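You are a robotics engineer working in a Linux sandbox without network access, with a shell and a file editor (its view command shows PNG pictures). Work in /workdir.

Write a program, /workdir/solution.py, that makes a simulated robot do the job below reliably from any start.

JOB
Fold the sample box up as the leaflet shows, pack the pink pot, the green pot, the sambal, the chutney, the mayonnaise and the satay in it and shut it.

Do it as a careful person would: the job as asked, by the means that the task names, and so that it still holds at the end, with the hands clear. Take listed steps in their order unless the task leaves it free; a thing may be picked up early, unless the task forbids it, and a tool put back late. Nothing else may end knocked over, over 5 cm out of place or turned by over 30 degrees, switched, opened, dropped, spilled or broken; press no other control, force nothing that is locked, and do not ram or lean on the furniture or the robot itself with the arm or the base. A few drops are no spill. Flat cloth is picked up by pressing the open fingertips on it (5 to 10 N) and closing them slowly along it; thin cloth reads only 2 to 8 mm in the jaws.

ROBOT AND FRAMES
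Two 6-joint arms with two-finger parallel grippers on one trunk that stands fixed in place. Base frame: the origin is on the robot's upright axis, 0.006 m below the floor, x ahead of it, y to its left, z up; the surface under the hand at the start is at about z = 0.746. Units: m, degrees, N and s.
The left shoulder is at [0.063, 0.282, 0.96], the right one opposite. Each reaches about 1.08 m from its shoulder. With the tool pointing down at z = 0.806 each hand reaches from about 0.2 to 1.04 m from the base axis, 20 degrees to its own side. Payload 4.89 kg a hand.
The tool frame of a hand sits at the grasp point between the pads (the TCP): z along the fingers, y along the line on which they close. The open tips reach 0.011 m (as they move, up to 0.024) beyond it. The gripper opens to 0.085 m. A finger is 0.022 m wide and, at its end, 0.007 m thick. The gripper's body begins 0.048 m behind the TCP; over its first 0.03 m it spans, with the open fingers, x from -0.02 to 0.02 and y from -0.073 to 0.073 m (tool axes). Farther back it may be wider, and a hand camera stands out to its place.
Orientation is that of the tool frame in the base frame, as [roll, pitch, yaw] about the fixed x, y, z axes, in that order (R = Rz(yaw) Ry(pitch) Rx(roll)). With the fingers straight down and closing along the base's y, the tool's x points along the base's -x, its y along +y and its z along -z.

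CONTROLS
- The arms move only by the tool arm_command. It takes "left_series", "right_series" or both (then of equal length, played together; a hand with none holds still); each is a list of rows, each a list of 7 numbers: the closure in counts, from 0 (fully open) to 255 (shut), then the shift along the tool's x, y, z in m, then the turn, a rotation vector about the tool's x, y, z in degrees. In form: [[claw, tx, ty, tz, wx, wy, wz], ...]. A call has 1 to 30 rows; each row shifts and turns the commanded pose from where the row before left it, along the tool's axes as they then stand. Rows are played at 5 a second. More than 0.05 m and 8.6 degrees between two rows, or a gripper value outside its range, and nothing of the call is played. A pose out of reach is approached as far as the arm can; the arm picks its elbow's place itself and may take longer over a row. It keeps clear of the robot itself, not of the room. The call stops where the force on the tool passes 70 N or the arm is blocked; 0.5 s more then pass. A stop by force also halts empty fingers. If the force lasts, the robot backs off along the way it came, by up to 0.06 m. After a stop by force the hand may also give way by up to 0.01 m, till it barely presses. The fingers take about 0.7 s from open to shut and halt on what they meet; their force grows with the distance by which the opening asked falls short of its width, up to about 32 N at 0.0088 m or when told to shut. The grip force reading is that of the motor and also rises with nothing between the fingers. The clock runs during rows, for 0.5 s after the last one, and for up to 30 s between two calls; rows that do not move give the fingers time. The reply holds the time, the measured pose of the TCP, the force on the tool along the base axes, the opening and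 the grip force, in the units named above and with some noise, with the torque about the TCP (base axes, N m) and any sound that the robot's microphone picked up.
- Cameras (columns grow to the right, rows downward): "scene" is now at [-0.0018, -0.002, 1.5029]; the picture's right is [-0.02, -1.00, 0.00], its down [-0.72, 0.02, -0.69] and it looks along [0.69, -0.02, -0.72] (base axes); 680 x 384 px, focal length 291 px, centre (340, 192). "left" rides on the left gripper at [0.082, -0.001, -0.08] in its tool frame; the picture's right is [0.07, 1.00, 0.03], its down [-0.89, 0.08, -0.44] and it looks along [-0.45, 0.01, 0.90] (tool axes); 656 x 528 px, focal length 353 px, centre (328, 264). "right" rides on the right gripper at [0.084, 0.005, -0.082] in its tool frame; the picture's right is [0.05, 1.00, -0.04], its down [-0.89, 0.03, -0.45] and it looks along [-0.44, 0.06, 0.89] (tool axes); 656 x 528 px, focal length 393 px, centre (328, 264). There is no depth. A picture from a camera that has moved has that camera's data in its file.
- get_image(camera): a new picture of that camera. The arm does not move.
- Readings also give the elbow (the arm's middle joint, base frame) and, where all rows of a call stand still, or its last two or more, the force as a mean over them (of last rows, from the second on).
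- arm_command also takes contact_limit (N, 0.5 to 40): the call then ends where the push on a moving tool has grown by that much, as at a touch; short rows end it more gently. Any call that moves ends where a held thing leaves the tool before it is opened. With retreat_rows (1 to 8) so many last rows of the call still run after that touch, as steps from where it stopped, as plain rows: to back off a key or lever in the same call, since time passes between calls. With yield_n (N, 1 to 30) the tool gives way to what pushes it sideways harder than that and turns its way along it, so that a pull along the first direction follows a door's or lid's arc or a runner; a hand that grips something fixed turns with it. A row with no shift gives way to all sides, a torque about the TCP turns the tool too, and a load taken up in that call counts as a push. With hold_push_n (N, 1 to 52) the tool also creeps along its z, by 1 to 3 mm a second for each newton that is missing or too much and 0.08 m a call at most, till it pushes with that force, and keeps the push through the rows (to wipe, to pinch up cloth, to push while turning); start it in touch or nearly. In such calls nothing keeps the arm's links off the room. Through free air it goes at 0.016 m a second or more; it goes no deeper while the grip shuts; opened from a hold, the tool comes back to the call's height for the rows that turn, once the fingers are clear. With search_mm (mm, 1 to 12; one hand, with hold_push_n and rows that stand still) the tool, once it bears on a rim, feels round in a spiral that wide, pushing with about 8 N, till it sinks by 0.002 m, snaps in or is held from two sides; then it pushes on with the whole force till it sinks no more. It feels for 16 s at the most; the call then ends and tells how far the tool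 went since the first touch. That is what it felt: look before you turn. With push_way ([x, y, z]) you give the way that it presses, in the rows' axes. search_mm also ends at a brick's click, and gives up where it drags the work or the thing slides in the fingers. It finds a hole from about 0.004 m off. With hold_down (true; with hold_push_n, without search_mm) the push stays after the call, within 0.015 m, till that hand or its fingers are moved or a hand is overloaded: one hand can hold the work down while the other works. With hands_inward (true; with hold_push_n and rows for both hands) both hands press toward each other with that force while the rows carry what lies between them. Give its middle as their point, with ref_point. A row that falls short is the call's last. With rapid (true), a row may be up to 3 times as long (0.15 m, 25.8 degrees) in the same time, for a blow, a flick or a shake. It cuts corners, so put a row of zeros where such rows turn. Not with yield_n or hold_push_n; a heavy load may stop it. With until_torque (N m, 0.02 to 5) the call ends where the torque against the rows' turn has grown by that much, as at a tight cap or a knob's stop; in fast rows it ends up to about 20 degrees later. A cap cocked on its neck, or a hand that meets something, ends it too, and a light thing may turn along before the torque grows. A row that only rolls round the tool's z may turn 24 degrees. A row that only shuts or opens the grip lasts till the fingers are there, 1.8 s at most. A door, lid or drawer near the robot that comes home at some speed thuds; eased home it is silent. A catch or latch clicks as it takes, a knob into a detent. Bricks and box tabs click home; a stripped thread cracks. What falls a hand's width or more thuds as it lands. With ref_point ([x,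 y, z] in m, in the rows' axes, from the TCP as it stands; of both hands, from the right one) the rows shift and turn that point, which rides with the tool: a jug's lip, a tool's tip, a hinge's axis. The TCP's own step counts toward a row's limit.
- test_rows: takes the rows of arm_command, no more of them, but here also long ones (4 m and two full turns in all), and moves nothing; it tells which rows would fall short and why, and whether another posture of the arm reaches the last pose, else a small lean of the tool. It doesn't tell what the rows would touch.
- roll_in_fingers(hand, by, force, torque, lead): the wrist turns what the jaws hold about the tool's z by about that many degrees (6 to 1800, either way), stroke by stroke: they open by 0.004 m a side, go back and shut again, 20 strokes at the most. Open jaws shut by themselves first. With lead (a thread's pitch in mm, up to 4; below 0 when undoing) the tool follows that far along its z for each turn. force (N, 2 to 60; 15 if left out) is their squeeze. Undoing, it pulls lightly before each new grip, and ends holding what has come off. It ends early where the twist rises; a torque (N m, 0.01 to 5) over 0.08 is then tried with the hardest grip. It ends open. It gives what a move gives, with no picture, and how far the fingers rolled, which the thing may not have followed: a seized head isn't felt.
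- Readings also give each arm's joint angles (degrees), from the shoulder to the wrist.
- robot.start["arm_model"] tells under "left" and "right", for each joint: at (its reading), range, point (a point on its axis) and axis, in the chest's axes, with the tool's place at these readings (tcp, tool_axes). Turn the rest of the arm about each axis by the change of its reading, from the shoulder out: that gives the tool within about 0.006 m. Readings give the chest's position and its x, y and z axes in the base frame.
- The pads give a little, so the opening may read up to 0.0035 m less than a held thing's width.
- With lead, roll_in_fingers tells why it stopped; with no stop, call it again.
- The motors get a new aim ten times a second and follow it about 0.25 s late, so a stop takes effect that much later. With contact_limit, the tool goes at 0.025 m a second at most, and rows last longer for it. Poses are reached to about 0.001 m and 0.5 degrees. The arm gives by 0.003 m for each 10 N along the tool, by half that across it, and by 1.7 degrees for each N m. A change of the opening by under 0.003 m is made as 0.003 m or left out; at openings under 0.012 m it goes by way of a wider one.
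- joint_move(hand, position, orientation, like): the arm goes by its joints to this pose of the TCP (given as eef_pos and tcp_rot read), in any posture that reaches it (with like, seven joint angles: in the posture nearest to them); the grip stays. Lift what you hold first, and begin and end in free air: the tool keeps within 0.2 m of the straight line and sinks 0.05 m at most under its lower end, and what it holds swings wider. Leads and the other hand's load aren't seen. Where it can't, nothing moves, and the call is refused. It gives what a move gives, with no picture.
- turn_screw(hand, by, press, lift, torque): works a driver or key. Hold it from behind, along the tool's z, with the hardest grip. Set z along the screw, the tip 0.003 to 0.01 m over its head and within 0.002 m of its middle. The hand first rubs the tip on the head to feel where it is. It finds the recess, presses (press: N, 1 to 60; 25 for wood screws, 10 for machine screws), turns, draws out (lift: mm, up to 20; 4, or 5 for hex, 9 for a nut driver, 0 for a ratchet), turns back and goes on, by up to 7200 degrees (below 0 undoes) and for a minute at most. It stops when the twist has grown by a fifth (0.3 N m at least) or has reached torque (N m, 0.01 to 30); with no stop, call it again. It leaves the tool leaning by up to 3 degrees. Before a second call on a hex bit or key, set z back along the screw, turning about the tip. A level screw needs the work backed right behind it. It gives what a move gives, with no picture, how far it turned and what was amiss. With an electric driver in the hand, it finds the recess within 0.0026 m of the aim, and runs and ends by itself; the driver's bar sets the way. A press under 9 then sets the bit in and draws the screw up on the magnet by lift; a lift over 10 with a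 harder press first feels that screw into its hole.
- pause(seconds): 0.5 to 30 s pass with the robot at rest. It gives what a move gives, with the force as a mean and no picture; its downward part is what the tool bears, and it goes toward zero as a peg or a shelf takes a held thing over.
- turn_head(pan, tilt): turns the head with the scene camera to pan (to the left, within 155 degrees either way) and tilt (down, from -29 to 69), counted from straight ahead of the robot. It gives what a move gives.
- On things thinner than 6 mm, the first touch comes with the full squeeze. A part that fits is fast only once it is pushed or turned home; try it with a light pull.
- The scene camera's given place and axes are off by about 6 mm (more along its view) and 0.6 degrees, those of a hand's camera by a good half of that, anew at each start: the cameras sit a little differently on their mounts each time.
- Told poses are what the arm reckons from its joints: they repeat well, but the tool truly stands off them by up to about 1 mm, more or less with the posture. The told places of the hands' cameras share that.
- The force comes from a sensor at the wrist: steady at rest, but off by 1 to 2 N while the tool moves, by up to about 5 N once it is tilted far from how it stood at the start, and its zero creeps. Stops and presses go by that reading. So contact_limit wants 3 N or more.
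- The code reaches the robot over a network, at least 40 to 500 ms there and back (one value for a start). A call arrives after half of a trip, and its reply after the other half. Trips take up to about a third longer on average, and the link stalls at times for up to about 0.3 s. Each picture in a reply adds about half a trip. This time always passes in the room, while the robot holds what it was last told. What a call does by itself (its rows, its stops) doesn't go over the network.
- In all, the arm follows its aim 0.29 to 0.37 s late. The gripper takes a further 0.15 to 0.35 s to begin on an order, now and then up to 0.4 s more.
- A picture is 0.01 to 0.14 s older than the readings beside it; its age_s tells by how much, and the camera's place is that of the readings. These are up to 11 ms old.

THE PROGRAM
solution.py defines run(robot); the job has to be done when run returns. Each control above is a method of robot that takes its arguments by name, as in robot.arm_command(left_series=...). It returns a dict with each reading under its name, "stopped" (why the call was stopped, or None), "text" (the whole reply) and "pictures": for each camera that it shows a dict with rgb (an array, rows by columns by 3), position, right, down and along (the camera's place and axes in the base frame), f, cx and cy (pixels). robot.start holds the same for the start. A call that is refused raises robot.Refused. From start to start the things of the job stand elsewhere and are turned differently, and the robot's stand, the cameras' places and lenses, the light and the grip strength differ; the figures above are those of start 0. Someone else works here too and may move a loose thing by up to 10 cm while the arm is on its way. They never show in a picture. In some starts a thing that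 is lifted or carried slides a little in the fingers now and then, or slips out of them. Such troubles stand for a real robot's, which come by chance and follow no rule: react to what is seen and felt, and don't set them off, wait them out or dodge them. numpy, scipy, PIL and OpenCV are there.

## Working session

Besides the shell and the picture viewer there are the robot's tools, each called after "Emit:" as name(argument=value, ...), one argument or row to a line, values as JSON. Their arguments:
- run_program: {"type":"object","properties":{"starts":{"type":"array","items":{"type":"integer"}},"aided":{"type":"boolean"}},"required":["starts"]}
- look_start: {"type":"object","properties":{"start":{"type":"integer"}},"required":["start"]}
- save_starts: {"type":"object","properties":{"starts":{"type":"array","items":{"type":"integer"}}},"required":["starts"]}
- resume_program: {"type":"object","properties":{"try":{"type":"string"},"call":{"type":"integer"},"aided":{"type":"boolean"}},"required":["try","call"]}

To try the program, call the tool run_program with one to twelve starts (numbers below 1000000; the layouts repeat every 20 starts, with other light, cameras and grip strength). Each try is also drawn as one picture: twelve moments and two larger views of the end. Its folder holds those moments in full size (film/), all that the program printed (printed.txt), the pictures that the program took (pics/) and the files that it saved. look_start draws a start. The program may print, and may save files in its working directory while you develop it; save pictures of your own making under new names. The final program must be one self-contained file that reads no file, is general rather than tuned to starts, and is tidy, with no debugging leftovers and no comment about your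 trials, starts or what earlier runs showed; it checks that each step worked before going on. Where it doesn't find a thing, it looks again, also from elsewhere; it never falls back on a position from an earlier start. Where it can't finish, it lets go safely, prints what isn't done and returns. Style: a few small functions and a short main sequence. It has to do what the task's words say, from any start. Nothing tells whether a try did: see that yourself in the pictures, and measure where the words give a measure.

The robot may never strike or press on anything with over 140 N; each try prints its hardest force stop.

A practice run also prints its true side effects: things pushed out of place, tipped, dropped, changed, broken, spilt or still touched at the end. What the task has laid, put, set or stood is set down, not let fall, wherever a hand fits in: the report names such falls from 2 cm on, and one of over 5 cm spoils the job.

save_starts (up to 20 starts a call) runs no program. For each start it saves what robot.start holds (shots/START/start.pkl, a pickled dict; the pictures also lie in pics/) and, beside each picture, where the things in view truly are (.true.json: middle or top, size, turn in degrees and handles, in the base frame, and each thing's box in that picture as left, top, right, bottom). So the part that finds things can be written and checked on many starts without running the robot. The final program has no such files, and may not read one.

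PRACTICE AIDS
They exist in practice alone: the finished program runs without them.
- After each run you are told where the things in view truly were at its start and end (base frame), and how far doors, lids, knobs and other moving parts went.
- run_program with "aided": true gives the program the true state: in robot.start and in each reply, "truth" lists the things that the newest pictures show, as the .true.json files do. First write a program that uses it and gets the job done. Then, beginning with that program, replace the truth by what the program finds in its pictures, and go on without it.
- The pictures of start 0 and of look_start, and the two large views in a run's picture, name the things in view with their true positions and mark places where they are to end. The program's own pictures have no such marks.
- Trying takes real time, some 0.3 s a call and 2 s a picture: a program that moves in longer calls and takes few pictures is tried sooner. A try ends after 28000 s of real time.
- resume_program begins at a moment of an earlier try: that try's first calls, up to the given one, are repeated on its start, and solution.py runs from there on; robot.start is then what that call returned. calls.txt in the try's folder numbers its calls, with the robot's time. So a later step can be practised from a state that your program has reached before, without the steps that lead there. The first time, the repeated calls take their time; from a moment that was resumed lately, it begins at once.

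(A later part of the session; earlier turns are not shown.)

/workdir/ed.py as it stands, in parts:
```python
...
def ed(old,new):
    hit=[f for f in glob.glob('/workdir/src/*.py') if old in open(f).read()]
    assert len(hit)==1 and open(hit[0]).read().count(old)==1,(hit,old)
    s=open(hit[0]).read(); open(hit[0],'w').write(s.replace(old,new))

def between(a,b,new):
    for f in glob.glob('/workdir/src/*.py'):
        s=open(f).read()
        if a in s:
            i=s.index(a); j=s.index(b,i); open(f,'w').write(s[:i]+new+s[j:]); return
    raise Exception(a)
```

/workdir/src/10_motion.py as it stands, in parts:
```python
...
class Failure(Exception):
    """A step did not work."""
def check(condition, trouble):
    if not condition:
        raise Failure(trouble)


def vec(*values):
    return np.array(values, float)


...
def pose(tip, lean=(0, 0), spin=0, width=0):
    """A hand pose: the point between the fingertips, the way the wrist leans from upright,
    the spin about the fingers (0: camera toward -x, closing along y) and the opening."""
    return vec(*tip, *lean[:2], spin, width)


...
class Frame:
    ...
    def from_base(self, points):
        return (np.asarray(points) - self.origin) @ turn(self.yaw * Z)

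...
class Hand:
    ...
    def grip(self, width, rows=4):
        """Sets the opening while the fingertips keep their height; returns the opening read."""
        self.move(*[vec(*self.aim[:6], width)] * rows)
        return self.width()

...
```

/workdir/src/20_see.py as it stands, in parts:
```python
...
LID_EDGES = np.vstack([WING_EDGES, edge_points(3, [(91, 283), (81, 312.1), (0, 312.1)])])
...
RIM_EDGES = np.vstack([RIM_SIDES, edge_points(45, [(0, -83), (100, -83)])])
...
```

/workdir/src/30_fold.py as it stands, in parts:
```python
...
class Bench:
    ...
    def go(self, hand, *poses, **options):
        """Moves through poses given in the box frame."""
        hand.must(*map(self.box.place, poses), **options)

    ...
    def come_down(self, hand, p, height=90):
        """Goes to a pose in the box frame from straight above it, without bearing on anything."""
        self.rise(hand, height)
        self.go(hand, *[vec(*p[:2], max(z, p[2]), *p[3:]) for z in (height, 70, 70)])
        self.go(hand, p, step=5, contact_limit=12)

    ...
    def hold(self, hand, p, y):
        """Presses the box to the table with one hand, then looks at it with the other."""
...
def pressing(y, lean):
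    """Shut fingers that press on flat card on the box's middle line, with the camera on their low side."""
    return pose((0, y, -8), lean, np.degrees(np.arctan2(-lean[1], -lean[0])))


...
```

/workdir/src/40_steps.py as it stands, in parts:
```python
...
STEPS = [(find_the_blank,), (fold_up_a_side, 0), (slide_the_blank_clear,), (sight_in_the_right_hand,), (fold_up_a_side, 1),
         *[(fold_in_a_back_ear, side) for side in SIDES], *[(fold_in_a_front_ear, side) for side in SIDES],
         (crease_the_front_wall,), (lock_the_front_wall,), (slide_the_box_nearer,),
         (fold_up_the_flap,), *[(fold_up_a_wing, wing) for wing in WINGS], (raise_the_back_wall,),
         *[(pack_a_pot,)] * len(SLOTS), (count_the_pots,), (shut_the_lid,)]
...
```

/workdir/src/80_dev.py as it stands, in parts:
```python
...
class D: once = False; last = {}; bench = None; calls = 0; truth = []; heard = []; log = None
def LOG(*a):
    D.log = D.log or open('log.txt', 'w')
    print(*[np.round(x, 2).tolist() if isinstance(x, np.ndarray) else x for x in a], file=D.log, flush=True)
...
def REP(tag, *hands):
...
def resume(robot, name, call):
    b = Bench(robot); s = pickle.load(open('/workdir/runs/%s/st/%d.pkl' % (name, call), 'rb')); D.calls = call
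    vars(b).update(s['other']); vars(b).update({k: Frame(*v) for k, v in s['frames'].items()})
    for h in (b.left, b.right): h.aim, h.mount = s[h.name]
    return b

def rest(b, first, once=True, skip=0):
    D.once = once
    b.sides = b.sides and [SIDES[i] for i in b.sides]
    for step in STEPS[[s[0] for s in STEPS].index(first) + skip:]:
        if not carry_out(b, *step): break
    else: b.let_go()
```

```bash
cd /workdir && cat src/40_steps.py src/80_dev.py mk.sh lg.sh ed.py dev.py; ls
```

```text
# ---------------------------------------------------------------- the steps of the job

def calibrate(bench, hand, lean):
    """Finds the box and the true seat of the hand's camera together, from several views."""
    views = []
    for y, distance, spin in ((60, 400, 0), (0, 320, 65), (0, 320, -65), (140, 280, 0)):
        hand.move(gaze(bench.box.to_base(y * Y), distance, lean, spin + bench.box.yaw / 2))
        views.append(hand.look())
    hand.mount[:] = 0
    bench.box = spot_box(views[0], bench.edges, bench.box.origin, 140, bench.box.yaw + np.arange(-44, 45, 2))
    box = fit_box(views, bench.box, bench.edges, calibrate=True)
    check(box, "the views of the blank do not agree")
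    bench.box = box


def find_the_blank(bench):
    """Finds the flat blank from the head, then the table's height by touch, then the blank exactly."""
    hand, scene = bench.left, bench.survey()
    for pan in (15, -15, 0):
        bench.box = fit_box([scene], spot_box(scene, BLANK_EDGES, vec(600, 150, TABLE), 400, range(-100, 260, 3)), BLANK_EDGES)
        if bench.box and find_leaflet(scene, TABLE):
            break
        bench.robot.turn_head(pan=pan, tilt=50)
        scene = bench.survey()
    else:
        raise Failure("the blank and its leaflet are nowhere to be seen")
    bench.go(hand, pose(120 * Z, width=55))
    bench.go(hand, pose(25 * Z, width=55), step=15)
    check(not hand.shift(-50 * Z, step=3, contact_limit=4), "the fingers did not meet the blank")
    bench.box.origin[2] = hand.measured()[2] - 3
    bench.rise(hand, 120)
    calibrate(bench, hand, (0, 0))
    scene = bench.survey()
    seen = fit_box([scene], bench.box, BLANK_EDGES) or bench.box
    bench.head_error += bench.box.origin - seen.origin
    scene.told_place += bench.box.origin - seen.origin
    bench.leaflet = find_leaflet(scene, bench.box.origin[2])
    bench.sides = SIDES if bench.box.yaw < 55 else SIDES[::-1]
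    REP("found %s" % bench.head_error)  #DEV
    check(bench.leaflet, "the leaflet is lost from sight")


def fold_up_a_side(bench, which):
    bench.hold(bench.right, pressing(-55, turn(-bench.box.yaw * Z) @ (-28 * Y)), 60)
    bench.edges = np.vstack([FRONT_EDGES, LID_EDGES])
    fold_up(bench, bench.sides[which], 150, 68)


def slide_the_blank_clear(bench):
    side = bench.sides[0]
    grip = pose(side.crease + 2 * side.outward + 14 * Z, 8 * side.outward, -90, 40)
    slide_box(bench, bench.left, grip, BLANK_EDGES, 50)


def sight_in_the_right_hand(bench):
    bench.park(bench.left)
    calibrate(bench, bench.right, (0, -15))


def fold_in_a_back_ear(bench, side):
    bench.hold(bench.right, pressing(-55, -28 * Y), 60)
    fold_ear(bench, bench.left, side, 1)


def fold_in_a_front_ear(bench, side):
    bench.hold(bench.left, pressing(50, 28 * Y), -40)
    fold_ear(bench, bench.right, side, -1)


def crease_the_front_wall(bench):
    hand = bench.right
    bench.hold(bench.left, pressing(50, 28 * Y), -30)
    prise(bench, hand, ROLL, 15)
    under = [FRONT.pad(91.5 * cos(a) - s * sin(20), 91.5 * sin(a) - s * cos(20), 20)
             for a, s in ((20, 12), (35, 18), (50, 25), (70, 30), (80, 30), (50, 25), (30, 15))]
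    bench.go(hand, FRONT.pad(87, 3, 20), *under, step=8)
    bench.go(hand, pose((0, -150, 110), width=55), gaze((0, -100, 0), 330, (0, -12)))
    angle = panel_angle(hand.look(), bench.box, ROLL)
    REP("front up %d" % angle, hand)  #DEV
    check(angle > 25, "the front wall lies flat again")
    bench.edges = LID_EDGES


def lock_the_front_wall(bench):
    """Lays the wall over the ears, squares the sides so that the ears lie in it, rolls it shut and seats its tabs."""
    left, right = bench.left, bench.right
    bench.hold(left, pressing(50, 28 * Y), 60)
    bench.come_down(right, pose((0, -170, 40)), 110)
    bench.go(right, *[pose((0, y, z)) for y, z in ((-135, 45), (-115, 58), (-95, 63), (-80, 68), (-65, 64), (-55, 56),
                                                   (-50, 49))], step=6)
    REP("roof", right)  #DEV
    for panel in SIDES:
        astride = pose(106 * panel.outward + (0, 25, 18), 25 * Y, -90, 45)
        bench.come_down(left, astride)
        bench.go(left, *[pose(101 * panel.outward + (0, 25, 18), 25 * Y - 2 * panel.outward, -90)] * 10)
        REP("ratchet", left)  #DEV
        bench.go(left, *[astride] * 4)
    bench.follow(left, 170, lean=(8, 15))
    bench.press(left, pressing(60, 28 * Y))
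    pads = ((-65, -50, 49), (-85, -50, 49), (-105, -50, 49), (-105, -50, 36), (-86, -51, 32), (-85, -54, 18),
            (-84, -57, 15), (-84, -64, 15), (-83, -72, 16), (-79, -79, 17))
    for outer, inner, z in pads:
        bench.go(right, *[pose((0, (outer + inner) / 2, z), width=inner - outer)] * 3, step=4)
    right.grip(0, 20)
    REP("shut", right)  #DEV
    bench.come_down(left, pose((72, -80, 60), (14, 25), -90))
    right.grip(13)
    bench.go(left, *[pose((70, -80, 35), (14, 25), -90)] * 8, step=3)
    REP("seat", left)  #DEV
    bench.park(left)
    right.grip(56)
    bench.rise(right, 110)
    check(left.clicks + right.clicks >= 2, "the front wall's tabs did not click home")
    bench.edges = np.vstack([RIM_EDGES, LID_EDGES])


def slide_the_box_nearer(bench):
    slide_box(bench, bench.right, pose((0, -78.5, 26), width=40), bench.edges, 35)


def fold_up_the_flap(bench):
    bench.edges = np.vstack([RIM_SIDES, WING_EDGES])
    bench.hold(bench.right, pressing(180, -28 * Y), 225)
    fold_up(bench, FLAP, 140, 72)


def fold_up_a_wing(bench, wing):
    bench.edges = bench.edges[bench.edges[:, 4] == 0]
    bench.hold(bench.right, pressing(180, -28 * Y), 190)
    fold_up(bench, wing, 160, 84)


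def raise_the_back_wall(bench):
    """Lifts the lid by its flap till it stays off the table, then pushes it upright from underneath."""
    hand = bench.left
    bench.edges = RIM_EDGES
    bench.hold(bench.right, pressing(-10, -15 * Y), 110)
    lift = [pose(lid_point(a, 0, 157 + min(4, a), -16), (14 - 0.65 * a) * Y) for a in range(0, 43, 3)]
    bench.come_down(hand, lift[0] + pose(0 * Z, width=40))
    check(hand.grip(0, 7) > 1.5, "the fingers missed the lid's flap")
    bench.go(hand, *lift[:4], step=12); REP("lift", hand); bench.go(hand, *lift[4:], step=12); REP("lift", hand)  #DEV
    if 0:  #DEV
     bench.go(hand, *lift, step=12)  #DEV
    bench.go(hand, *lift[:4:-1], step=12)
    hand.grip(30)
    hand.shift(-50 * tool_axes(hand.aim)[:, 2])
    REP("lifted", hand)  #DEV
    arc = push_lid_up(bench)
    hand.wait(8)
    bench.go(hand, *arc[::-1], step=16)
    bench.rise(hand, 260)
    bench.park(bench.right)
    view = bench.watch()
    card, lid_end = (np.median(warmth(view.plan(bench.box.to_base((0, y, 0)), 12, 2)[0])) for y in (0, 262))
    REP("raised %.2f %.2f" % (card, lid_end), hand)  #DEV
    check(card - lid_end > 0.2, "the lid lies flat again")


def pack_a_pot(bench):
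    set_in_box(bench, pick_up(bench, next_pot(bench)))


def count_the_pots(bench):
    check(len(pots_in_box(bench)) == len(SLOTS), "not all the pots stand in the box")
    REP("counted")  #DEV


def lid_angle(bench):
    """How far the lid is folded down, by its far edge as seen from the side."""
    bench.go(bench.left, gaze((0, 0, 45), 330, (-25, 0)))
    lines = [[lid_point(90, a, along) + 99 * X for along in range(70, 150, 3)] for a in range(60, 93)]
    return 60 + outline_match(bench.left.look(), bench.box, lines, X)


def shut_the_lid(bench):
    """Pushes the lid down while the right hand holds the box and steers the flap in behind the front wall."""
    left, right = bench.left, bench.right
    bench.park(left)
    bench.follow(right, -20)
    bench.press(right, on_front_wall(30))
    bench.watch()
    check(bench.is_at(right, on_front_wall(30)), "the box moved under the hand")
    push_lid_up(bench)
    for a in (0, 15, 25, 35, 45, 55, 62, 69):
        bench.go(left, behind_lid(90, a, np.interp(a, (0, 69), (45, 105)), np.interp(a, (5, 35), (45, 30))), step=8, contact_limit=25)
        REP("lid %d" % a, left)  #DEV
    bench.go(right, *map(on_front_wall, (25, 20, 15, 8)), step=3)
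    right.look(); REP("horn", right)  #DEV
    bench.go(left, *[behind_lid(90, a, 105) for a in (73, 77, 81)], step=4, contact_limit=25)
    right.look(); REP("lid 81", left)  #DEV
    bench.go(right, on_front_wall(8, 4), on_front_wall(20, 8) - pose(45 * Y), step=6)
    bench.go(left, *[behind_lid(90, a, 105) for a in (85, 89, 93)], step=3)
    left.wait(8)
    right.look(); REP("lid down", left)  #DEV
    bench.park(right)
    left.shift(30 * Z, step=4)
    bench.rise(left, 150)
    left.wait(5)
    angle = lid_angle(bench)
    REP("lid seen at %d" % angle)  #DEV
    check(angle >= 88, "the lid does not stay shut")


STEPS = [(find_the_blank,), (fold_up_a_side, 0), (slide_the_blank_clear,), (sight_in_the_right_hand,), (fold_up_a_side, 1),
         *[(fold_in_a_back_ear, side) for side in SIDES], *[(fold_in_a_front_ear, side) for side in SIDES],
         (crease_the_front_wall,), (lock_the_front_wall,), (slide_the_box_nearer,),
         (fold_up_the_flap,), *[(fold_up_a_wing, wing) for wing in WINGS], (raise_the_back_wall,),
         *[(pack_a_pot,)] * len(SLOTS), (count_the_pots,), (shut_the_lid,)]


def carry_out(bench, step, *what):
    """Tries a step a few times, letting go after each failure. Returns whether it worked."""
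    for _ in range(4):
        try:
            step(bench, *what)
            REP("== " + step.__name__)  #DEV
            return True
        except (Failure, bench.robot.Refused) as trouble:
            print(f"{step.__name__.replace('_', ' ')}: {trouble}")
            bench.box and REP("FAIL %s: %s" % (step.__name__, str(trouble)[:150]), bench.left, bench.right)  #DEV
            if D.once: return False  #DEV
            bench.let_go()
    return False


def run(robot):
    bench = Bench(robot)
    for done, step in enumerate(STEPS):
        if not carry_out(bench, *step):
            print("Not done:", ", ".join(rest[0].__name__.replace("_", " ") for rest in STEPS[done:]))
            break
    bench.let_go()


import pickle, os
np.set_printoptions(precision=1, suppress=True, linewidth=200)
POTS = ('pink pot', 'green pot', 'sambal', 'chutney', 'mayonnaise', 'satay')
class D: once = False; last = {}; bench = None; calls = 0; truth = []; heard = []; log = None
def LOG(*a):
    D.log = D.log or open('log.txt', 'w')
    print(*[np.round(x, 2).tolist() if isinstance(x, np.ndarray) else x for x in a], file=D.log, flush=True)
def state():
    b = D.bench
    return dict(box=b.box and (b.box.origin.copy(), b.box.yaw), other={k: [SIDES.index(x) for x in v] if k == 'sides' else v for k, v in vars(b).items() if isinstance(v, (np.ndarray, float, int, list))},
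                frames={k: (v.origin.copy(), v.yaw) for k, v in vars(b).items() if isinstance(v, Frame)},
                **{h.name: (h.aim.copy(), h.mount.copy()) for h in (b.left, b.right)})
def REP(tag, *hands):
    b = D.bench; o = ''
    for k in sorted(D.truth, key=lambda k: k['name']):
        if k['name'] in POTS:
            c = 1000 * vec(*k['centre'])
            if np.linalg.norm(c - D.last.setdefault(k['name'], c)) > 1.5: o += ' %s%s t%s' % (k['name'][:3], b.box.from_base(c).round(), k['tilt']); D.last[k['name']] = c
        if 'now' in k and abs(k['now'] - D.last.get(k['name'], 0)) > 1.2: D.last[k['name']] = k['now']; o += ' %s=%.0f' % (''.join(w[0] for w in k['name'].split()[2:]).upper(), k['now'])
        if k['name'] == 'sample box': o += ' e%s' % vec(*b.box.from_base(1000 * vec(*k['centre']))[:2], k['yaw'] - b.box.yaw).round().astype(int) + (' TILT%s' % k['tilt'] if k['tilt'] else '')
    LOG(D.calls, tag, ' '.join('%s%s w%.1f F%s' % (h.name[0], b.box.from_base(h.measured()[:3]).round().astype(int), h.measured()[6], (h.read('wrist_force') @ turn(b.box.yaw * Z)).round().astype(int)) for h in hands), o, *D.heard)
    D.heard = []; os.makedirs('st', exist_ok=True); pickle.dump(state(), open('st/%d.pkl' % D.calls, 'wb'))
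class Spy:
    def __init__(s, r): s.r = r; s.start = r.start; s.Refused = r.Refused
    def __getattr__(s, n):
        def f(**k):
            r = getattr(s.r, n)(**k); D.calls += 1; D.truth = r.get('truth') or D.truth
            D.heard += [l[:200] for l in r['text'].split('\n') if l.strip() and n != 'get_image' and not l.startswith(('left_', 'right_', 'chest', 'head', 'time_s', 'left joint', 'right joint')) and 'as much as was asked' not in l and 'mean' not in l]
            if n == 'get_image':
                os.makedirs('st', exist_ok=True); pickle.dump((r['pictures'][k['camera']], r.get('truth'), state()), open('st/p%03d_%s.pkl' % (D.calls, k['camera']), 'wb'))
            return r
        return f
_init = Bench.__init__
def _new(self, robot):
    D.bench = self; _init(self, Spy(robot))
Bench.__init__ = _new
def resume(robot, name, call):
    b = Bench(robot); s = pickle.load(open('/workdir/runs/%s/st/%d.pkl' % (name, call), 'rb')); D.calls = call
    vars(b).update(s['other']); vars(b).update({k: Frame(*v) for k, v in s['frames'].items()})
    for h in (b.left, b.right): h.aim, h.mount = s[h.name]
    return b

def rest(b, first, once=True, skip=0):
    D.once = once
    b.sides = b.sides and [SIDES[i] for i in b.sides]
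    for step in STEPS[[s[0] for s in STEPS].index(first) + skip:]:
        if not carry_out(b, *step): break
    else: b.let_go()

#!/bin/bash
cat /workdir/src/[1-8]*.py - > /workdir/solution.py; python3 -m pyflakes /workdir/solution.py 2>/dev/null; python3 /workdir/solution.py
#!/bin/bash
for d in /workdir/runs/$1*; do echo == $d; grep -v '^   fit' $d/log.txt | tr -s ' ' | sed 's/\[ /[/g' | sed -E "s/ (${HIDE:-XXX})=-?[0-9]+//g" | cut -c1-230 | tail -${2:-100}; done
import glob
def ed(old,new):
    hit=[f for f in glob.glob('/workdir/src/*.py') if old in open(f).read()]
    assert len(hit)==1 and open(hit[0]).read().count(old)==1,(hit,old)
    s=open(hit[0]).read(); open(hit[0],'w').write(s.replace(old,new))

def between(a,b,new):
    for f in glob.glob('/workdir/src/*.py'):
        s=open(f).read()
        if a in s:
            i=s.index(a); j=s.index(b,i); open(f,'w').write(s[:i]+new+s[j:]); return
    raise Exception(a)
import glob,json,numpy as np
from PIL import Image
exec(''.join(open(f).read() for f in sorted(glob.glob('/workdir/src/[1-8]*.py'))))
np.set_printoptions(precision=2,suppress=True,linewidth=200)
def pic(f):
    c=json.load(open(f[:-4]+'.json')); c['rgb']=np.array(Image.open(f).convert('RGB')); return c
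def truth(f): return {k['name']:k for k in json.load(open(f[:-4]+'.true.json'))['things']}
def save(ims,cols,out='/workdir/v/a.png'):
    ims=[np.nan_to_num(i).clip(0,255).astype('uint8') for i in ims]; ims+=[ims[0]*0]*(-len(ims)%cols)
    Image.fromarray(np.vstack([np.hstack(ims[i:i+cols]) for i in range(0,len(ims),cols)])).save(out)
import types,sys
def LOG(*a): print(*[np.round(x, 2).tolist() if isinstance(x, np.ndarray) else x for x in a])
np.set_printoptions(precision=2)
def shot(run,n):
    f=glob.glob('/workdir/runs/%s*/st/p%03d_*.pkl'%(run,n))[0]; p,t,s=pickle.load(open(f,'rb')); cam=f[:-4].split('_')[-1]
    v=View(p,types.SimpleNamespace(mount=s[cam][1]) if cam in s else None)
    return v,s['box'] and Frame(*s['box']),{k['name']:k for k in t or []}
def sheet(run,ns,cols=3,scale=1):
    ims=[]
    for n in ns:
        im=np.zeros((528,680,3),'uint8'); r=shot(run,n)[0].rgb; im[:r.shape[0],:r.shape[1]]=r
        im=cv2.resize(im,None,fx=scale,fy=scale,interpolation=cv2.INTER_AREA); cv2.putText(im,str(n),(3,15),0,.5,(255,255,0)); ims.append(im)
    save(ims,cols)

def tbox(t):
    k=t['sample box']; return Frame((*(1000*vec(*k['centre'][:2])),1000*k['centre'][2]-1.6),k['yaw'])
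def draw(v,pts,im=None,col=(0,255,0)):
    im=v.rgb.copy() if im is None else im
    for u in v.project(pts): cv2.circle(im,tuple(np.rint(u*16).astype(int).tolist()),8,col,-1,cv2.LINE_8,4)
    return im
def nums(run): return sorted(int(os.path.basename(f)[1:].split('_')[0]) for f in glob.glob('/workdir/runs/%s*/st/p*_*.pkl'%run))
cal_test.py
dev.py
ed.py
ik.py
lg.sh
lib.py
mk.sh
mont.py
ortho.py
pics
runs
shots
solution.py
src
src_v1
start0
t_ang.py
t_ear.py
t_layout.py
t_pots.py
v
```

```bash
cd /workdir && ./lg.sh 037 14; ./lg.sh 031 22 | grep -v '^$' | head -80
```

```text
== /workdir/runs/037_start13
121 == fold_in_a_front_ear e[0 -1 0]
129 ear seen at 92 e[0 -2 0] RFE=80
129 == fold_in_a_front_ear e[0 -2 0]
133 pushed r[1 -145 3] w56.0 F[-2 -17 3] e[0 -1 0]
134 lifted r[1 -115 54] w54.5 F[0 -1 0] e[0 0 0] WT=16
138 front up 54 r[-8 -145 211] w58.8 F[-1 0 -1] e[0 0 0] FW=20
138 == crease_the_front_wall e[0 0 0]
141 roof r[0 -53 54] w0.0 F[-3 -10 11] e[0 0 0] FW=93 IW=16 LFE=107 RFE=109 WT=56
145 ratchet l[-100 25 17] w2.8 F[-2 1 0] e[1 2 0] FW=91 IW=14 LFE=97 LS=92 RS=83 WT=67
150 ratchet l[102 25 17] w2.8 F[-1 0 1] e[1 3 0] IW=12 LFE=90 LS=88 RFE=90 RS=92 WT=71
158 hold l[1 61 7] w0.0 F[-1 -1 42] e[0 0 0]
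171 shut r[0 -79 16] w9.2 F[0 -1 -1] e[0 -1 0] IW=110 stopped in row 4 (right hand): the held thing left the tool; the commanded pose is now the measured one stopped in row 3 (right hand): the held thing left the tool; the command
176 seat l[76 -76 52] w0.0 F[-1 -1 2] e[-1 -2 0] FW=90 RS=88
180 FAIL lock_the_front_wall: the front wall's tabs did not click home l[68 -71 180] w0.0 F[-1 -1 0] r[0 -79 109] w55.6 F[-1 -3 -2] e[-1 -2 0] left hand out of reach, approached as far as the arm can: row 1 (row 1: the arm would m
== /workdir/runs/037_start3
108 == fold_in_a_front_ear e[0 0 0]
116 ear seen at 76 e[0 0 0] RFE=80
116 == fold_in_a_front_ear e[0 0 0]
120 pushed r[0 -143 4] w56.4 F[-1 -17 5] e[0 0 0]
121 lifted r[-1 -114 55] w54.0 F[-1 -1 1] e[0 1 -1] WT=17
125 front up 55 r[-10 -145 212] w61.2 F[-1 0 1] e[0 1 -1] FW=19
125 == crease_the_front_wall e[0 1 -1]
128 roof r[-1 -53 54] w0.0 F[-3 -11 14] e[0 1 -1] FW=93 IW=16 LFE=107 RFE=110 WT=58
132 ratchet l[-100 24 17] w2.9 F[2 1 -1] e[1 4 0] FW=91 IW=13 LFE=97 LS=91 RS=84 WT=71
137 ratchet l[101 26 18] w2.9 F[2 1 -1] e[1 5 0] IW=12 LFE=90 LS=90 RFE=90 RS=92 WT=74
145 hold l[0 60 8] w0.0 F[0 -1 39] e[0 0 0] IW=10
157 shut r[0 -78 17] w17.3 F[0 1 3] e[0 -4 0] FW=88 IW=83 WT=82 stopped in row 6 (right hand): the held thing left the tool; the commanded pose is now the measured one
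162 seat l[75 -78 52] w0.0 F[1 -1 -2] e[0 -1 0] IW=102 LS=88 RS=88 WT=76
166 FAIL lock_the_front_wall: the front wall's tabs did not click home l[-121 261 314] w0.0 F[-1 0 -1] r[0 -79 110] w55.9 F[0 0 0] e[0 -1 0]
== /workdir/runs/037_start5
109 == fold_in_a_front_ear e[0 -1 -1]
117 ear seen at 76 e[0 -1 -1] RFE=80
117 == fold_in_a_front_ear e[0 -1 -1]
121 pushed r[1 -142 3] w56.2 F[0 -17 1] e[0 1 0]
122 lifted r[1 -116 57] w55.4 F[0 -6 4] e[0 2 0] FW=5 IW=15 WT=47
126 front up 54 r[-9 -146 214] w60.1 F[-1 0 0] e[0 1 0] FW=16
126 == crease_the_front_wall e[0 1 0]
129 roof r[0 -49 55] w0.0 F[-1 0 8] e[0 1 0] FW=80 IW=11 LFE=103 RFE=104 WT=76
133 ratchet l[-101 25 18] w2.7 F[0 2 -1] e[0 1 0] LFE=89 LS=92 RS=83 WT=81
138 ratchet l[101 26 18] w2.7 F[0 1 -1] e[0 1 0] IW=10 LS=86 RFE=89 RS=92 WT=83
146 hold l[0 61 7] w0.0 F[1 -2 40] e[0 -1 0] FW=78 WT=84
159 shut r[0 -79 17] w9.4 F[0 0 4] e[0 0 0] FW=90 IW=107 WT=73 stopped in row 3 (right hand): the held thing left the tool; the commanded pose is now the measured one stopped in row 3 (right hand): the held thing left the tool; th
164 seat l[74 -77 52] w0.0 F[0 1 -2] e[0 -1 0] IW=103 LS=88 RS=88 WT=76
168 FAIL lock_the_front_wall: the front wall's tabs did not click home l[-133 208 320] w0.0 F[0 -1 0] r[0 -79 110] w56.2 F[0 1 0] e[0 -1 0]
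== /workdir/runs/031_start12
149 roll r[-0.3 -57.8 48.5] w15.1 F[1.9 1.3 2.8] err[0.3 -0.5 1.6] y-0.5 t0 FW=80 IW=8 LBE=77 LFE=89 LS=88 RBE=75 RFE=89 RS=88 WT=88
150 roll r[-0.6 -67.2 48.8] w34.8 F[0.4 2.9 3.5] err[0.3 -0.5 1.6] y-0.5 t0 FW=80 IW=9 LBE=77 LFE=89 LS=88 RBE=75 RFE=89 RS=88 WT=88
151 roll r[-0.2 -77.9 48.6] w55.6 F[1.1 1.2 2.6] err[0.3 -0.5 1.6] y-0.5 t0 FW=81 IW=9 LBE=77 LFE=89 LS=88 RBE=75 RFE=89 RS=88 WT=87
152 roll r[-0.1 -77.6 38.6] w55.6 F[-0.6 1.4 8.5] err[0.3 -0.5 1.6] y-0.5 t0 FW=81 IW=20 LBE=77 LFE=89 LS=90 RBE=75 RFE=89 RS=90 WT=91
153 roll r[0.1 -70. 34.5] w35.9 F[1. -0.8 8.8] err[0.3 -0.5 1.6] y-0.5 t0 FW=84 IW=31 LBE=77 LFE=89 LS=90 RBE=75 RFE=89 RS=90 WT=87
154 roll r[0.2 -69.7 20.7] w30.8 F[0.8 1.1 8.7] err[0.3 -0.5 1.6] y-0.5 t0 FW=89 IW=47 LBE=77 LFE=90 LS=90 RBE=75 RFE=90 RS=90 WT=98
155 roll r[0.4 -70.1 15.9] w31.3 F[-2.4 0.2 21.6] err[0.3 -0.5 1.6] y-0.5 t0 FW=89 IW=58 LBE=77 LFE=90 LS=90 RBE=75 RFE=90 RS=90 WT=98
156 roll r[0.6 -73.6 17.5] w20.8 F[-3.4 -2. 22.8] err[1.3 -0.8 1.6] y-0.5 t0 FW=89 IW=59 LBE=77 LFE=90 LS=90 RBE=75 RFE=90 RS=90 WT=98
157 roll r[0.7 -75. 17.6] w18.4 F[0.3 2.5 19.2] err[1.3 -0.8 1.6] y-0.5 t0 FW=88 IW=74 LBE=77 LFE=90 LS=89 RBE=75 RFE=90 RS=89 WT=88
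158 roll r[0.9 -76.8 17.5] w14.9 F[2.9 6. 6.2] err[1.3 -0.8 1.6] y-0.5 t0 FW=89 IW=93 LBE=77 LFE=90 LS=88 RBE=75 RFE=90 RS=88 WT=76
160 shut r[0.7 -79.1 17.3] w9.2 F[3.1 2.2 7.6] err[1.3 -0.8 1.6] y-0.5 t0 FW=90 IW=109 LBE=77 LFE=90 LS=88 RBE=75 RFE=90 RS=88 WT=71
161 shut r[1. -79.2 17.2] w9.2 F[-0.4 1.9 4.3] err[1.3 -0.8 1.6] y-0.5 t0 FW=90 IW=109 LBE=77 LFE=90 LS=88 RBE=75 RFE=90 RS=88 WT=72
166 before seat r[-0.5 -77.7 52.9] w0.0 F[-0.2 -0. -0.1] err[1.3 -0.8 1.6] y-0.5 t0 FW=90 IW=103 LBE=77 LFE=90 LS=88 RBE=75 RFE=90 RS=88 WT=76
168 seat r[-0.4 -77. 46.7] w0.0 F[-2.2 -0. 7.6] err[1.3 -0.8 1.6] y-0.5 t0 FW=89 IW=98 LBE=77 LFE=90 LS=89 RBE=75 RFE=90 RS=89 WT=81 heard: click, click
170 seat r[-0.3 -76.8 46.4] w0.0 F[-4.7 -1.2 16.3] err[1.3 -0.8 1.6] y-0.5 t0 FW=90 IW=98 LBE=77 LFE=90 LS=89 RBE=75 RFE=90 RS=89 WT=81
172 seat r[-0.3 -76.3 46.1] w0.0 F[-6.1 -1. 21.5] err[1.3 -0.8 1.6] y-0.5 t0 FW=90 IW=94 LBE=77 LFE=90 LS=89 RBE=75 RFE=90 RS=89 WT=84
174 seat r[-0.3 -75.8 45.6] w0.0 F[-8. -0.1 29.7] err[1.3 -0.8 1.6] y-0.5 t0 FW=91 IW=90 LBE=77 LFE=91 LS=89 RBE=75 RFE=91 RS=89 WT=89
177 seated r[-0.6 -74.9 210. ] w0.0 F[0.9 0.5 -0.3] err[-0.3 -0.9 1.6] y0.0 t0 FW=89 IW=90 LBE=77 LFE=90 LS=89 RBE=75 RS=89 WT=90
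```

```bash
cd /workdir && ls runs | tail -30; for r in 032 033 034 036; do ./lg.sh $r 200 | grep -E 'roof|shut|seat|lock|click|==./' ; done
```

```text
013_start6
014_start6
015_start6
016_start6
017_start6
018_start6
019_start6
020_start6
021_start6
022_start6
023_start6
024_start13
025_start13
026_start12
026_start4
027_start12
028_start12
029_start12
030_start12
031_start12
032_start12
033_start12
034_start12
035_start12
036_start13
036_start3
036_start5
037_start13
037_start3
037_start5
== /workdir/runs/032_start12
== /workdir/runs/033_start12
== /workdir/runs/034_start12
== /workdir/runs/036_start13
== /workdir/runs/036_start3
110 roof r[-2 -54 54] w0.0 F[-4 -14 17] e[2 1 0] FW=95 IW=11 LFE=116 LS=79 WT=58
135 shut r[-1 -79 24] w9.6 F[-1 -3 18] e[1 -1 0] FW=90 IW=113 LFE=90 LS=92 WT=67
140 seat r[-1 -73 45] w0.0 F[-7 0 32] e[2 -1 0] FW=55 IW=76 LFE=88 LS=90 WT=48
141 FAIL lock_the_front_wall: the front wall's tabs did not click home l[-1 61 7] w0.0 F[-9 1 39] r[-1 -76 109] w0.0 F[0 0 0] e[2 -1 0] FW=53 IW=62 LFE=84 LS=80
== /workdir/runs/036_start5
```

```bash
cd /workdir && ./lg.sh 036_start3 60; grep -n "def lock_the_front_wall" -A45 src_v1/*.py | cut -d- -f2- | head -70
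```

```text
== /workdir/runs/036_start3
17 found [11.5 2.2 0. ] e[0 -1 0]
17 == find_the_blank e[0 -1 0]
20 hold r[-2 -54 8] w0.0 F[-11 -4 36] e[0 -1 0]
25 pushed l[-113 22 4] w56.9 F[-11 1 5] e[2 -1 0]
26 lifted l[-92 21 41] w55.2 F[0 1 0] e[5 -1 -1]
29 over 140 l[-50 21 27] w55.2 F[0 0 0] e[5 -1 -1]
33 seen at 36 l[26 62 213] w0.0 F[0 0 -1] e[0 -1 0]
36 pushed l[-114 21 3] w57.6 F[-18 1 11] e[0 -1 0]
37 lifted l[-96 22 43] w56.9 F[-15 7 9] e[4 -2 -1] LS=51
40 over 140 l[-51 21 29] w55.2 F[-3 0 4] e[4 -2 -1] LS=130
44 seen at 77 l[25 62 213] w0.0 F[-1 1 0] e[-1 -2 0] LS=76
44 == fold_up_one_side e[-1 -2 0]
54 carried [576.2 172.4 747.1] l[-104 20 14] w2.9 F[0 1 0] e[-1 0 0] LS=80
58 == slide_the_blank_clear e[0 0 0] LS=76
67 cal right e[0 -1 0]
67 == sight_in_the_right_hand e[0 -1 0]
70 hold r[-1 -55 8] w0.0 F[-11 -3 37] e[0 -1 0]
80 ear seen at 80 l[31 61 213] w0.0 F[-1 1 0] e[0 -1 0] LBE=79 LS=75
80 == fold_the_sides_and_back_ears e[0 -1 0]
85 hold l[0 51 7] w0.0 F[-9 -1 39] e[-1 -1 0]
95 ear seen at 80 r[-1 -74 211] w0.0 F[-1 0 1] e[0 -1 0] LFE=80
95 == fold_the_front_ears e[0 -1 0]
100 pushed r[-1 -144 4] w57.6 F[-3 -15 7] e[0 -1 0]
101 lifted r[-1 -115 54] w55.2 F[-1 -1 1] e[1 1 0] IW=-1 WT=16
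105 front up 53 r[0 -74 210] w0.0 F[0 0 0] e[1 1 0] FW=19
105 == crease_the_front_wall e[1 1 0]
110 roof r[-2 -54 54] w0.0 F[-4 -14 17] e[2 1 0] FW=95 IW=11 LFE=116 LS=79 WT=58
114 ratchet l[-146 50 26] w0.0 F[1 0 -2] e[4 4 -1] FW=93 LFE=120 LS=82 WT=69
118 ratchet l[144 52 25] w0.0 F[-1 1 -1] e[4 4 -1] IW=10 WT=72
124 hold l[-1 61 7] w0.0 F[-9 1 39] e[0 -1 0] LFE=122 LS=84 WT=73
135 shut r[-1 -79 24] w9.6 F[-1 -3 18] e[1 -1 0] FW=90 IW=113 LFE=90 LS=92 WT=67
140 seat r[-1 -73 45] w0.0 F[-7 0 32] e[2 -1 0] FW=55 IW=76 LFE=88 LS=90 WT=48
141 FAIL lock_the_front_wall: the front wall's tabs did not click home l[-1 61 7] w0.0 F[-9 1 39] r[-1 -76 109] w0.0 F[0 0 0] e[2 -1 0] FW=53 IW=62 LFE=84 LS=80
```

```bash
cd /workdir && python3 - <<'E'
from ed import ed, between
between('def lock_the_front_wall', '    left, right = bench.left, bench.right\n    bench.hold(left, pressing(50, 28 * Y), 60)', '''def roll_the_front_wall(bench):
    """Lays the wall over the ears, squares the sides so that the ears lie in it, and pinches it shut round them."""
''')
between('    right.grip(0, 20)\n', 'def slide_the_box_nearer', '''    thickness = right.grip(0, 20)
    REP("shut", right)  #DEV
    right.grip(56)
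    check(4 < thickness < 20, "the front wall is not rolled over the ears")


def lock_the_front_wall(bench):
    """Presses on the wall's top till both of its tabs have clicked into the floor."""
    hand = bench.right
    bench.hold(bench.left, pressing(60, 28 * Y), 60)
    for x in (0, -55, 55):
        bench.come_down(hand, pose((x, -77, 56)))
        bench.go(hand, *[pose((x, -76, 33))] * 8, step=3)
        REP("seat", hand)  #DEV
        bench.go(hand, pose((x, -77, 56)), step=6)
        if hand.clicks >= 2:
            bench.edges = np.vstack([RIM_EDGES, LID_EDGES])
            return
    raise Failure("the front wall's tabs did not click home")


''')
ed('(crease_the_front_wall,), (lock_the_front_wall,)', '(crease_the_front_wall,), (roll_the_front_wall,), (lock_the_front_wall,)')
E
./mk.sh <<'E'
def run(robot):
    b=resume(robot,"037_start5",126); rest(b,roll_the_front_wall)
E
```

```text
(no output)
```

Emit:
resume_program(
  try="037_start5",
  call=126,
  aided=true,
)

```text
start 5: the program ran to its end; ended at 430 s after 31 calls; force stops 1, the hardest at 70 N; side effects: sample box is still touched; sample box front is still touched; sample box inner is still touched; picture: runs/038_start5/film.png
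truly, at the start (base frame, m): sample box middle [0.565, 0.196, 0.745], turned 73.0 degrees; pink pot middle [0.684, -0.029, 0.758], turned -136.0 degrees; sample box inside top [0.563, 0.197, 0.746], turned 73.0 degrees; green pot middle [0.703, -0.128, 0.758], turned -59.0 degrees; sambal middle [0.578, -0.103, 0.758], turned -49.0 degrees; chutney middle [0.445, -0.111, 0.758], turned 6.0 degrees; mayonnaise middle [0.521, -0.045, 0.758], turned 61.0 degrees; satay middle [0.44, -0.199, 0.758], turned -51.0 degrees; peg cap middle [0.775, -0.353, 0.751], turned 104.0 degrees; sample box front wall middle [0.663, 0.166, 0.745], turned to -0.0 degrees (shut 90.0, open 0.0); leaflet middle [0.874, 0.166, 0.876], turned -95.0 degrees; sample box wall top middle [0.687, 0.158, 0.745], turned to -0.0 degrees (shut 90.0, open 0.0); sample box inner wall middle [0.71, 0.151, 0.745], turned to 0.0 degrees (shut 90.0, open 0.0); sample box right front ear middle [0.701, 0.283, 0.745], turned to -0.0 degrees (shut 90.0, open 0.0); peg cap middle [0.769, -0.455, 0.751], turned 91.0 degrees; top rail middle [0.638, -0.302, 0.749], turned 0.0 degrees
truly, at the end (base frame, m): sample box middle [0.568, 0.218, 0.745], turned 2.0 degrees; pink pot middle [0.684, -0.029, 0.758], turned -136.0 degrees; sample box inside top [0.568, 0.22, 0.747], turned 2.0 degrees; green pot middle [0.703, -0.128, 0.758], turned -59.0 degrees; sambal middle [0.578, -0.103, 0.758], turned -49.0 degrees; chutney middle [0.445, -0.111, 0.758], turned 6.0 degrees; mayonnaise middle [0.521, -0.045, 0.758], turned 61.0 degrees; satay middle [0.44, -0.199, 0.758], turned -51.0 degrees; sample box wall top middle [0.57, 0.139, 0.789], turned to 70.0 degrees (shut 90.0, open 0.0); sample box inner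 wall middle [0.57, 0.143, 0.769], turned to 110.1 degrees (shut 90.0, open 0.0); sample box front wall middle [0.571, 0.136, 0.766], turned to 89.9 degrees (shut 90.0, open 0.0); sample box back wall middle [0.565, 0.321, 0.745], turned to -0.5 degrees (shut 90.0, open 0.0); sample box right front ear middle [0.646, 0.142, 0.767], turned to 89.6 degrees (shut 90.0, open 0.0); sample box left front ear middle [0.495, 0.137, 0.767], turned to 89.6 degrees (shut 90.0, open 0.0); sample box left back ear middle [0.487, 0.298, 0.768], turned to 78.1 degrees (shut 90.0, open 0.0); sample box right back ear middle [0.643, 0.303, 0.768], turned to 78.3 degrees (shut 90.0, open 0.0)
truly, parts that move: sample box front wall turns from 90 (shut) to 0 (open) degrees: -0 at the start, -0 to 90.1 on the way, 89.9 at the end; sample box wall top turns from 90 (shut) to 0 (open) degrees: -0 at the start, -0 to 98.1 on the way, 70 at the end; sample box inner wall turns from 90 (shut) to 0 (open) degrees: 0 at the start, -0.7 to 110.1 on the way, 110.1 at the end; sample box right front ear turns from 90 (shut) to 0 (open) degrees: -0 at the start, -3.3 to 139 on the way, 89.6 at the end; sample box right lid wing turns from 90 (shut) to 0 (open) degrees: 0 at the start, 0 to 0 on the way, 0 at the end; sample box right back ear turns from 90 (shut) to 0 (open) degrees: 0 at the start, -3.3 to 135.9 on the way, 78.3 at the end; sample box lid turns from 90 (shut) to 0 (open) degrees: 0 at the start, -0.1 to 0 on the way, -0.1 at the end; sample box back wall turns from 90 (shut) to 0 (open) degrees: -0 at the start, -0.5 to 0.1 on the way, -0.5 at the end
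roll the front wall: the right hand did not get there: stopped in row 3 (left hand): the force on the tool passed its limit at 70 N (the readings are from after the stop); the commanded pose is now the measured one
```

```bash
cd /workdir && cat runs/038_start5/log.txt | grep -v '^   fit' | cut -c1-900; tail -22 runs/038_start5/calls.txt | cut -c1-330
```

```text
129 roof r[  0 -49  54] w0.0 F[-2  0  8]  e[0 1 0] FW=82 IW=11 LBE=78 LFE=103 RBE=78 RFE=104 WT=75
133 ratchet l[-102   25   17] w2.7 F[-1  2 -1]  e[0 0 0] LFE=89 LS=92 RS=83 WT=79
138 ratchet l[101  26  18] w2.7 F[ 0  2 -1]  e[0 0 0] IW=10 LS=86 RFE=89 RS=92 WT=81
146 hold l[ 0 61  7] w0.0 F[ 1 -2 39]  e[ 0 -1  0]
157 FAIL roll_the_front_wall: the right hand did not get there: stopped in row 3 (left hand): the force on the tool passed its limit at 70 N (the readings are from after the stop); l[ 0 61  7] w0.0 F[ 1 -2 39] r[  1 -79  17] w9.4 F[1 0 1]  e[1 0 0] FW=90 IW=110 WT=70 stopped in row 6 (right hand): the held thing left the tool; the commanded pose is now the measured one stops so far: 1, the hardest at 70 N stopped in row 3 (left hand): the force on the tool passed its limit at 70 N (the readings are from after the stop); the commanded pose is now the measured one
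136 387.3 s arm_command
137 390.4 s arm_command
138 393.3 s arm_command
139 395.1 s arm_command
140 397.0 s arm_command
141 400.4 s arm_command
142 400.7 s get_image
143 404.7 s arm_command
144 408.0 s arm_command
145 410.1 s arm_command
146 411.4 s arm_command
147 413.1 s arm_command
148 415.0 s arm_command
149 416.9 s arm_command
150 419.0 s arm_command
151 420.9 s arm_command
152 423.2 s arm_command
153 424.3 s arm_command
154 425.8 s arm_command
155 427.3 s arm_command
156 428.8 s arm_command
157 430.2 s arm_command
```

View /workdir/runs/038_start5/film.png

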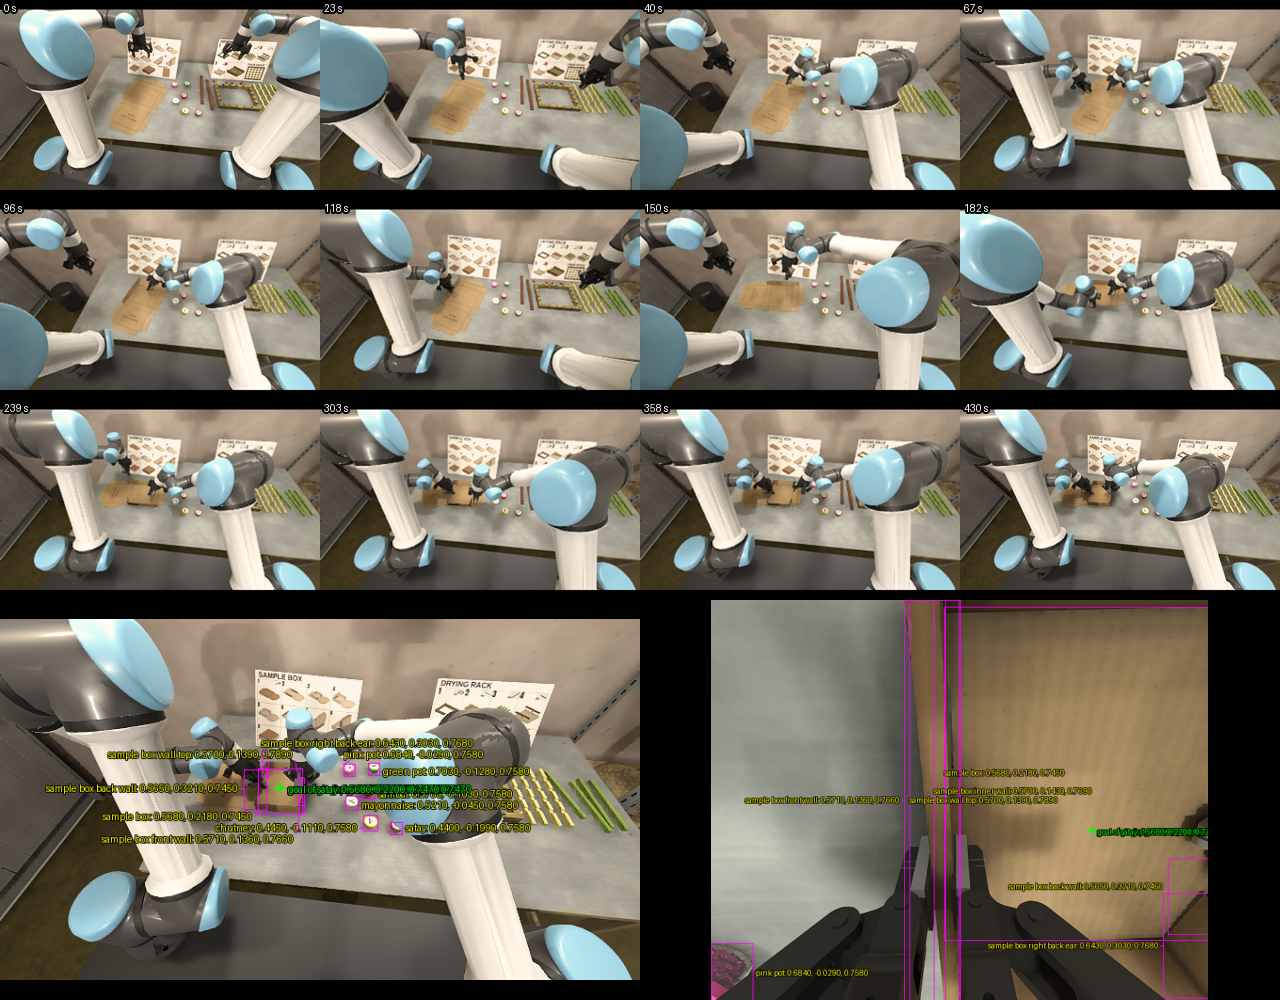

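```bash
cd /workdir && python3 - <<'E'
from ed import ed, between
ed("class D: once = False;", "class D: verbose = False; once = False;")
ed("            if n == 'get_image':\n                os.makedirs", """            if D.verbose and n != 'get_image':
                b = D.bench; LOG('   .', D.calls, *['%s%s w%.1f F%s' % (h[0], b.box.from_base(1000 * vec(*r[h + '_eef_pos'])).round(1), 1000 * r[h + '_width'], vec(*r[h + '_wrist_force']).round()) for h in ('left', 'right')], str(r['stopped'] or '')[:70])
            if n == 'get_image':
                os.makedirs""")
E
./mk.sh <<'E'
def run(robot):
    D.verbose=True
    STEPS[:]=STEPS[:12]
    b=resume(robot,"037_start5",126); rest(b,roll_the_front_wall)
E
```

```text
(no output)
```

Emit:
resume_program(
  try="037_start5",
  call=126,
  aided=true,
)

```text
start 5: the program ran to its end; ended at 462 s after 41 calls; force stops 0; side effects: none; picture: runs/039_start5/film.png
truly, at the start (base frame, m): sample box middle [0.565, 0.196, 0.745], turned 73.0 degrees; pink pot middle [0.684, -0.029, 0.758], turned -136.0 degrees; sample box inside top [0.563, 0.197, 0.746], turned 73.0 degrees; green pot middle [0.703, -0.128, 0.758], turned -59.0 degrees; sambal middle [0.578, -0.103, 0.758], turned -49.0 degrees; chutney middle [0.445, -0.111, 0.758], turned 6.0 degrees; mayonnaise middle [0.521, -0.045, 0.758], turned 61.0 degrees; satay middle [0.44, -0.199, 0.758], turned -51.0 degrees; peg cap middle [0.775, -0.353, 0.751], turned 104.0 degrees; sample box front wall middle [0.663, 0.166, 0.745], turned to -0.0 degrees (shut 90.0, open 0.0); leaflet middle [0.874, 0.166, 0.876], turned -95.0 degrees; sample box wall top middle [0.687, 0.158, 0.745], turned to -0.0 degrees (shut 90.0,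 open 0.0); sample box inner wall middle [0.71, 0.151, 0.745], turned to 0.0 degrees (shut 90.0, open 0.0); sample box right front ear middle [0.701, 0.283, 0.745], turned to -0.0 degrees (shut 90.0, open 0.0); peg cap middle [0.769, -0.455, 0.751], turned 91.0 degrees; top rail middle [0.638, -0.302, 0.749], turned 0.0 degrees
truly, at the end (base frame, m): sample box middle [0.565, 0.218, 0.745], turned 2.0 degrees; pink pot middle [0.684, -0.029, 0.758], turned -136.0 degrees; sample box inside top [0.565, 0.22, 0.746], turned 2.0 degrees; green pot middle [0.703, -0.128, 0.758], turned -59.0 degrees; sambal middle [0.578, -0.103, 0.758], turned -49.0 degrees; chutney middle [0.445, -0.111, 0.758], turned 6.0 degrees; mayonnaise middle [0.521, -0.045, 0.758], turned 61.0 degrees; satay middle [0.44, -0.199, 0.758], turned -51.0 degrees; sample box left lid wing middle [0.445, 0.418, 0.745], turned to 0.0 degrees (shut 90.0, open 0.0); sample box left back ear middle [0.485, 0.299, 0.767], turned to 78.2 degrees (shut 90.0, open 0.0); sample box lid middle [0.559, 0.419, 0.745], turned to -0.0 degrees (shut 90.0, open 0.0); sample box lid flap middle [0.555, 0.513, 0.745], turned to 0.0 degrees (shut 90.0, open 0.0); sample box back wall middle [0.562, 0.321, 0.745], turned to 0.0 degrees (shut 90.0, open 0.0); rack frame middle [0.62, -0.486, 0.771], turned -89.0 degrees; sample box left side middle [0.463, 0.215, 0.766], turned to 88.9 degrees (shut 90.0, open 0.0); sample box right back ear middle [0.64, 0.304, 0.767], turned to 78.4 degrees (shut 90.0, open 0.0)
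truly, parts that move: sample box front wall turns from 90 (shut) to 0 (open) degrees: -0 at the start, -0 to 90.6 on the way, 89.3 at the end; sample box wall top turns from 90 (shut) to 0 (open) degrees: -0 at the start, -0 to 98 on the way, 85.3 at the end; sample box inner wall turns from 90 (shut) to 0 (open) degrees: 0 at the start, 0 to 108.9 on the way, 93.7 at the end; sample box right front ear turns from 90 (shut) to 0 (open) degrees: -0 at the start, -0 to 105.1 on the way, 89.5 at the end; sample box back wall turns from 90 (shut) to 0 (open) degrees: 0.1 at the start, -0 to 0.1 on the way, 0 at the end; sample box right back ear turns from 90 (shut) to 0 (open) degrees: 78.4 at the start, 78.4 to 78.4 on the way, 78.4 at the end; sample box left back ear turns from 90 (shut) to 0 (open) degrees: 78.2 at the start, 78.2 to 78.2 on the way, 78.2 at the end; sample box right side turns from 90 (shut) to 0 (open) degrees: 76.7 at the start, 76.7 to 92 on the way, 88.9 at the end
```

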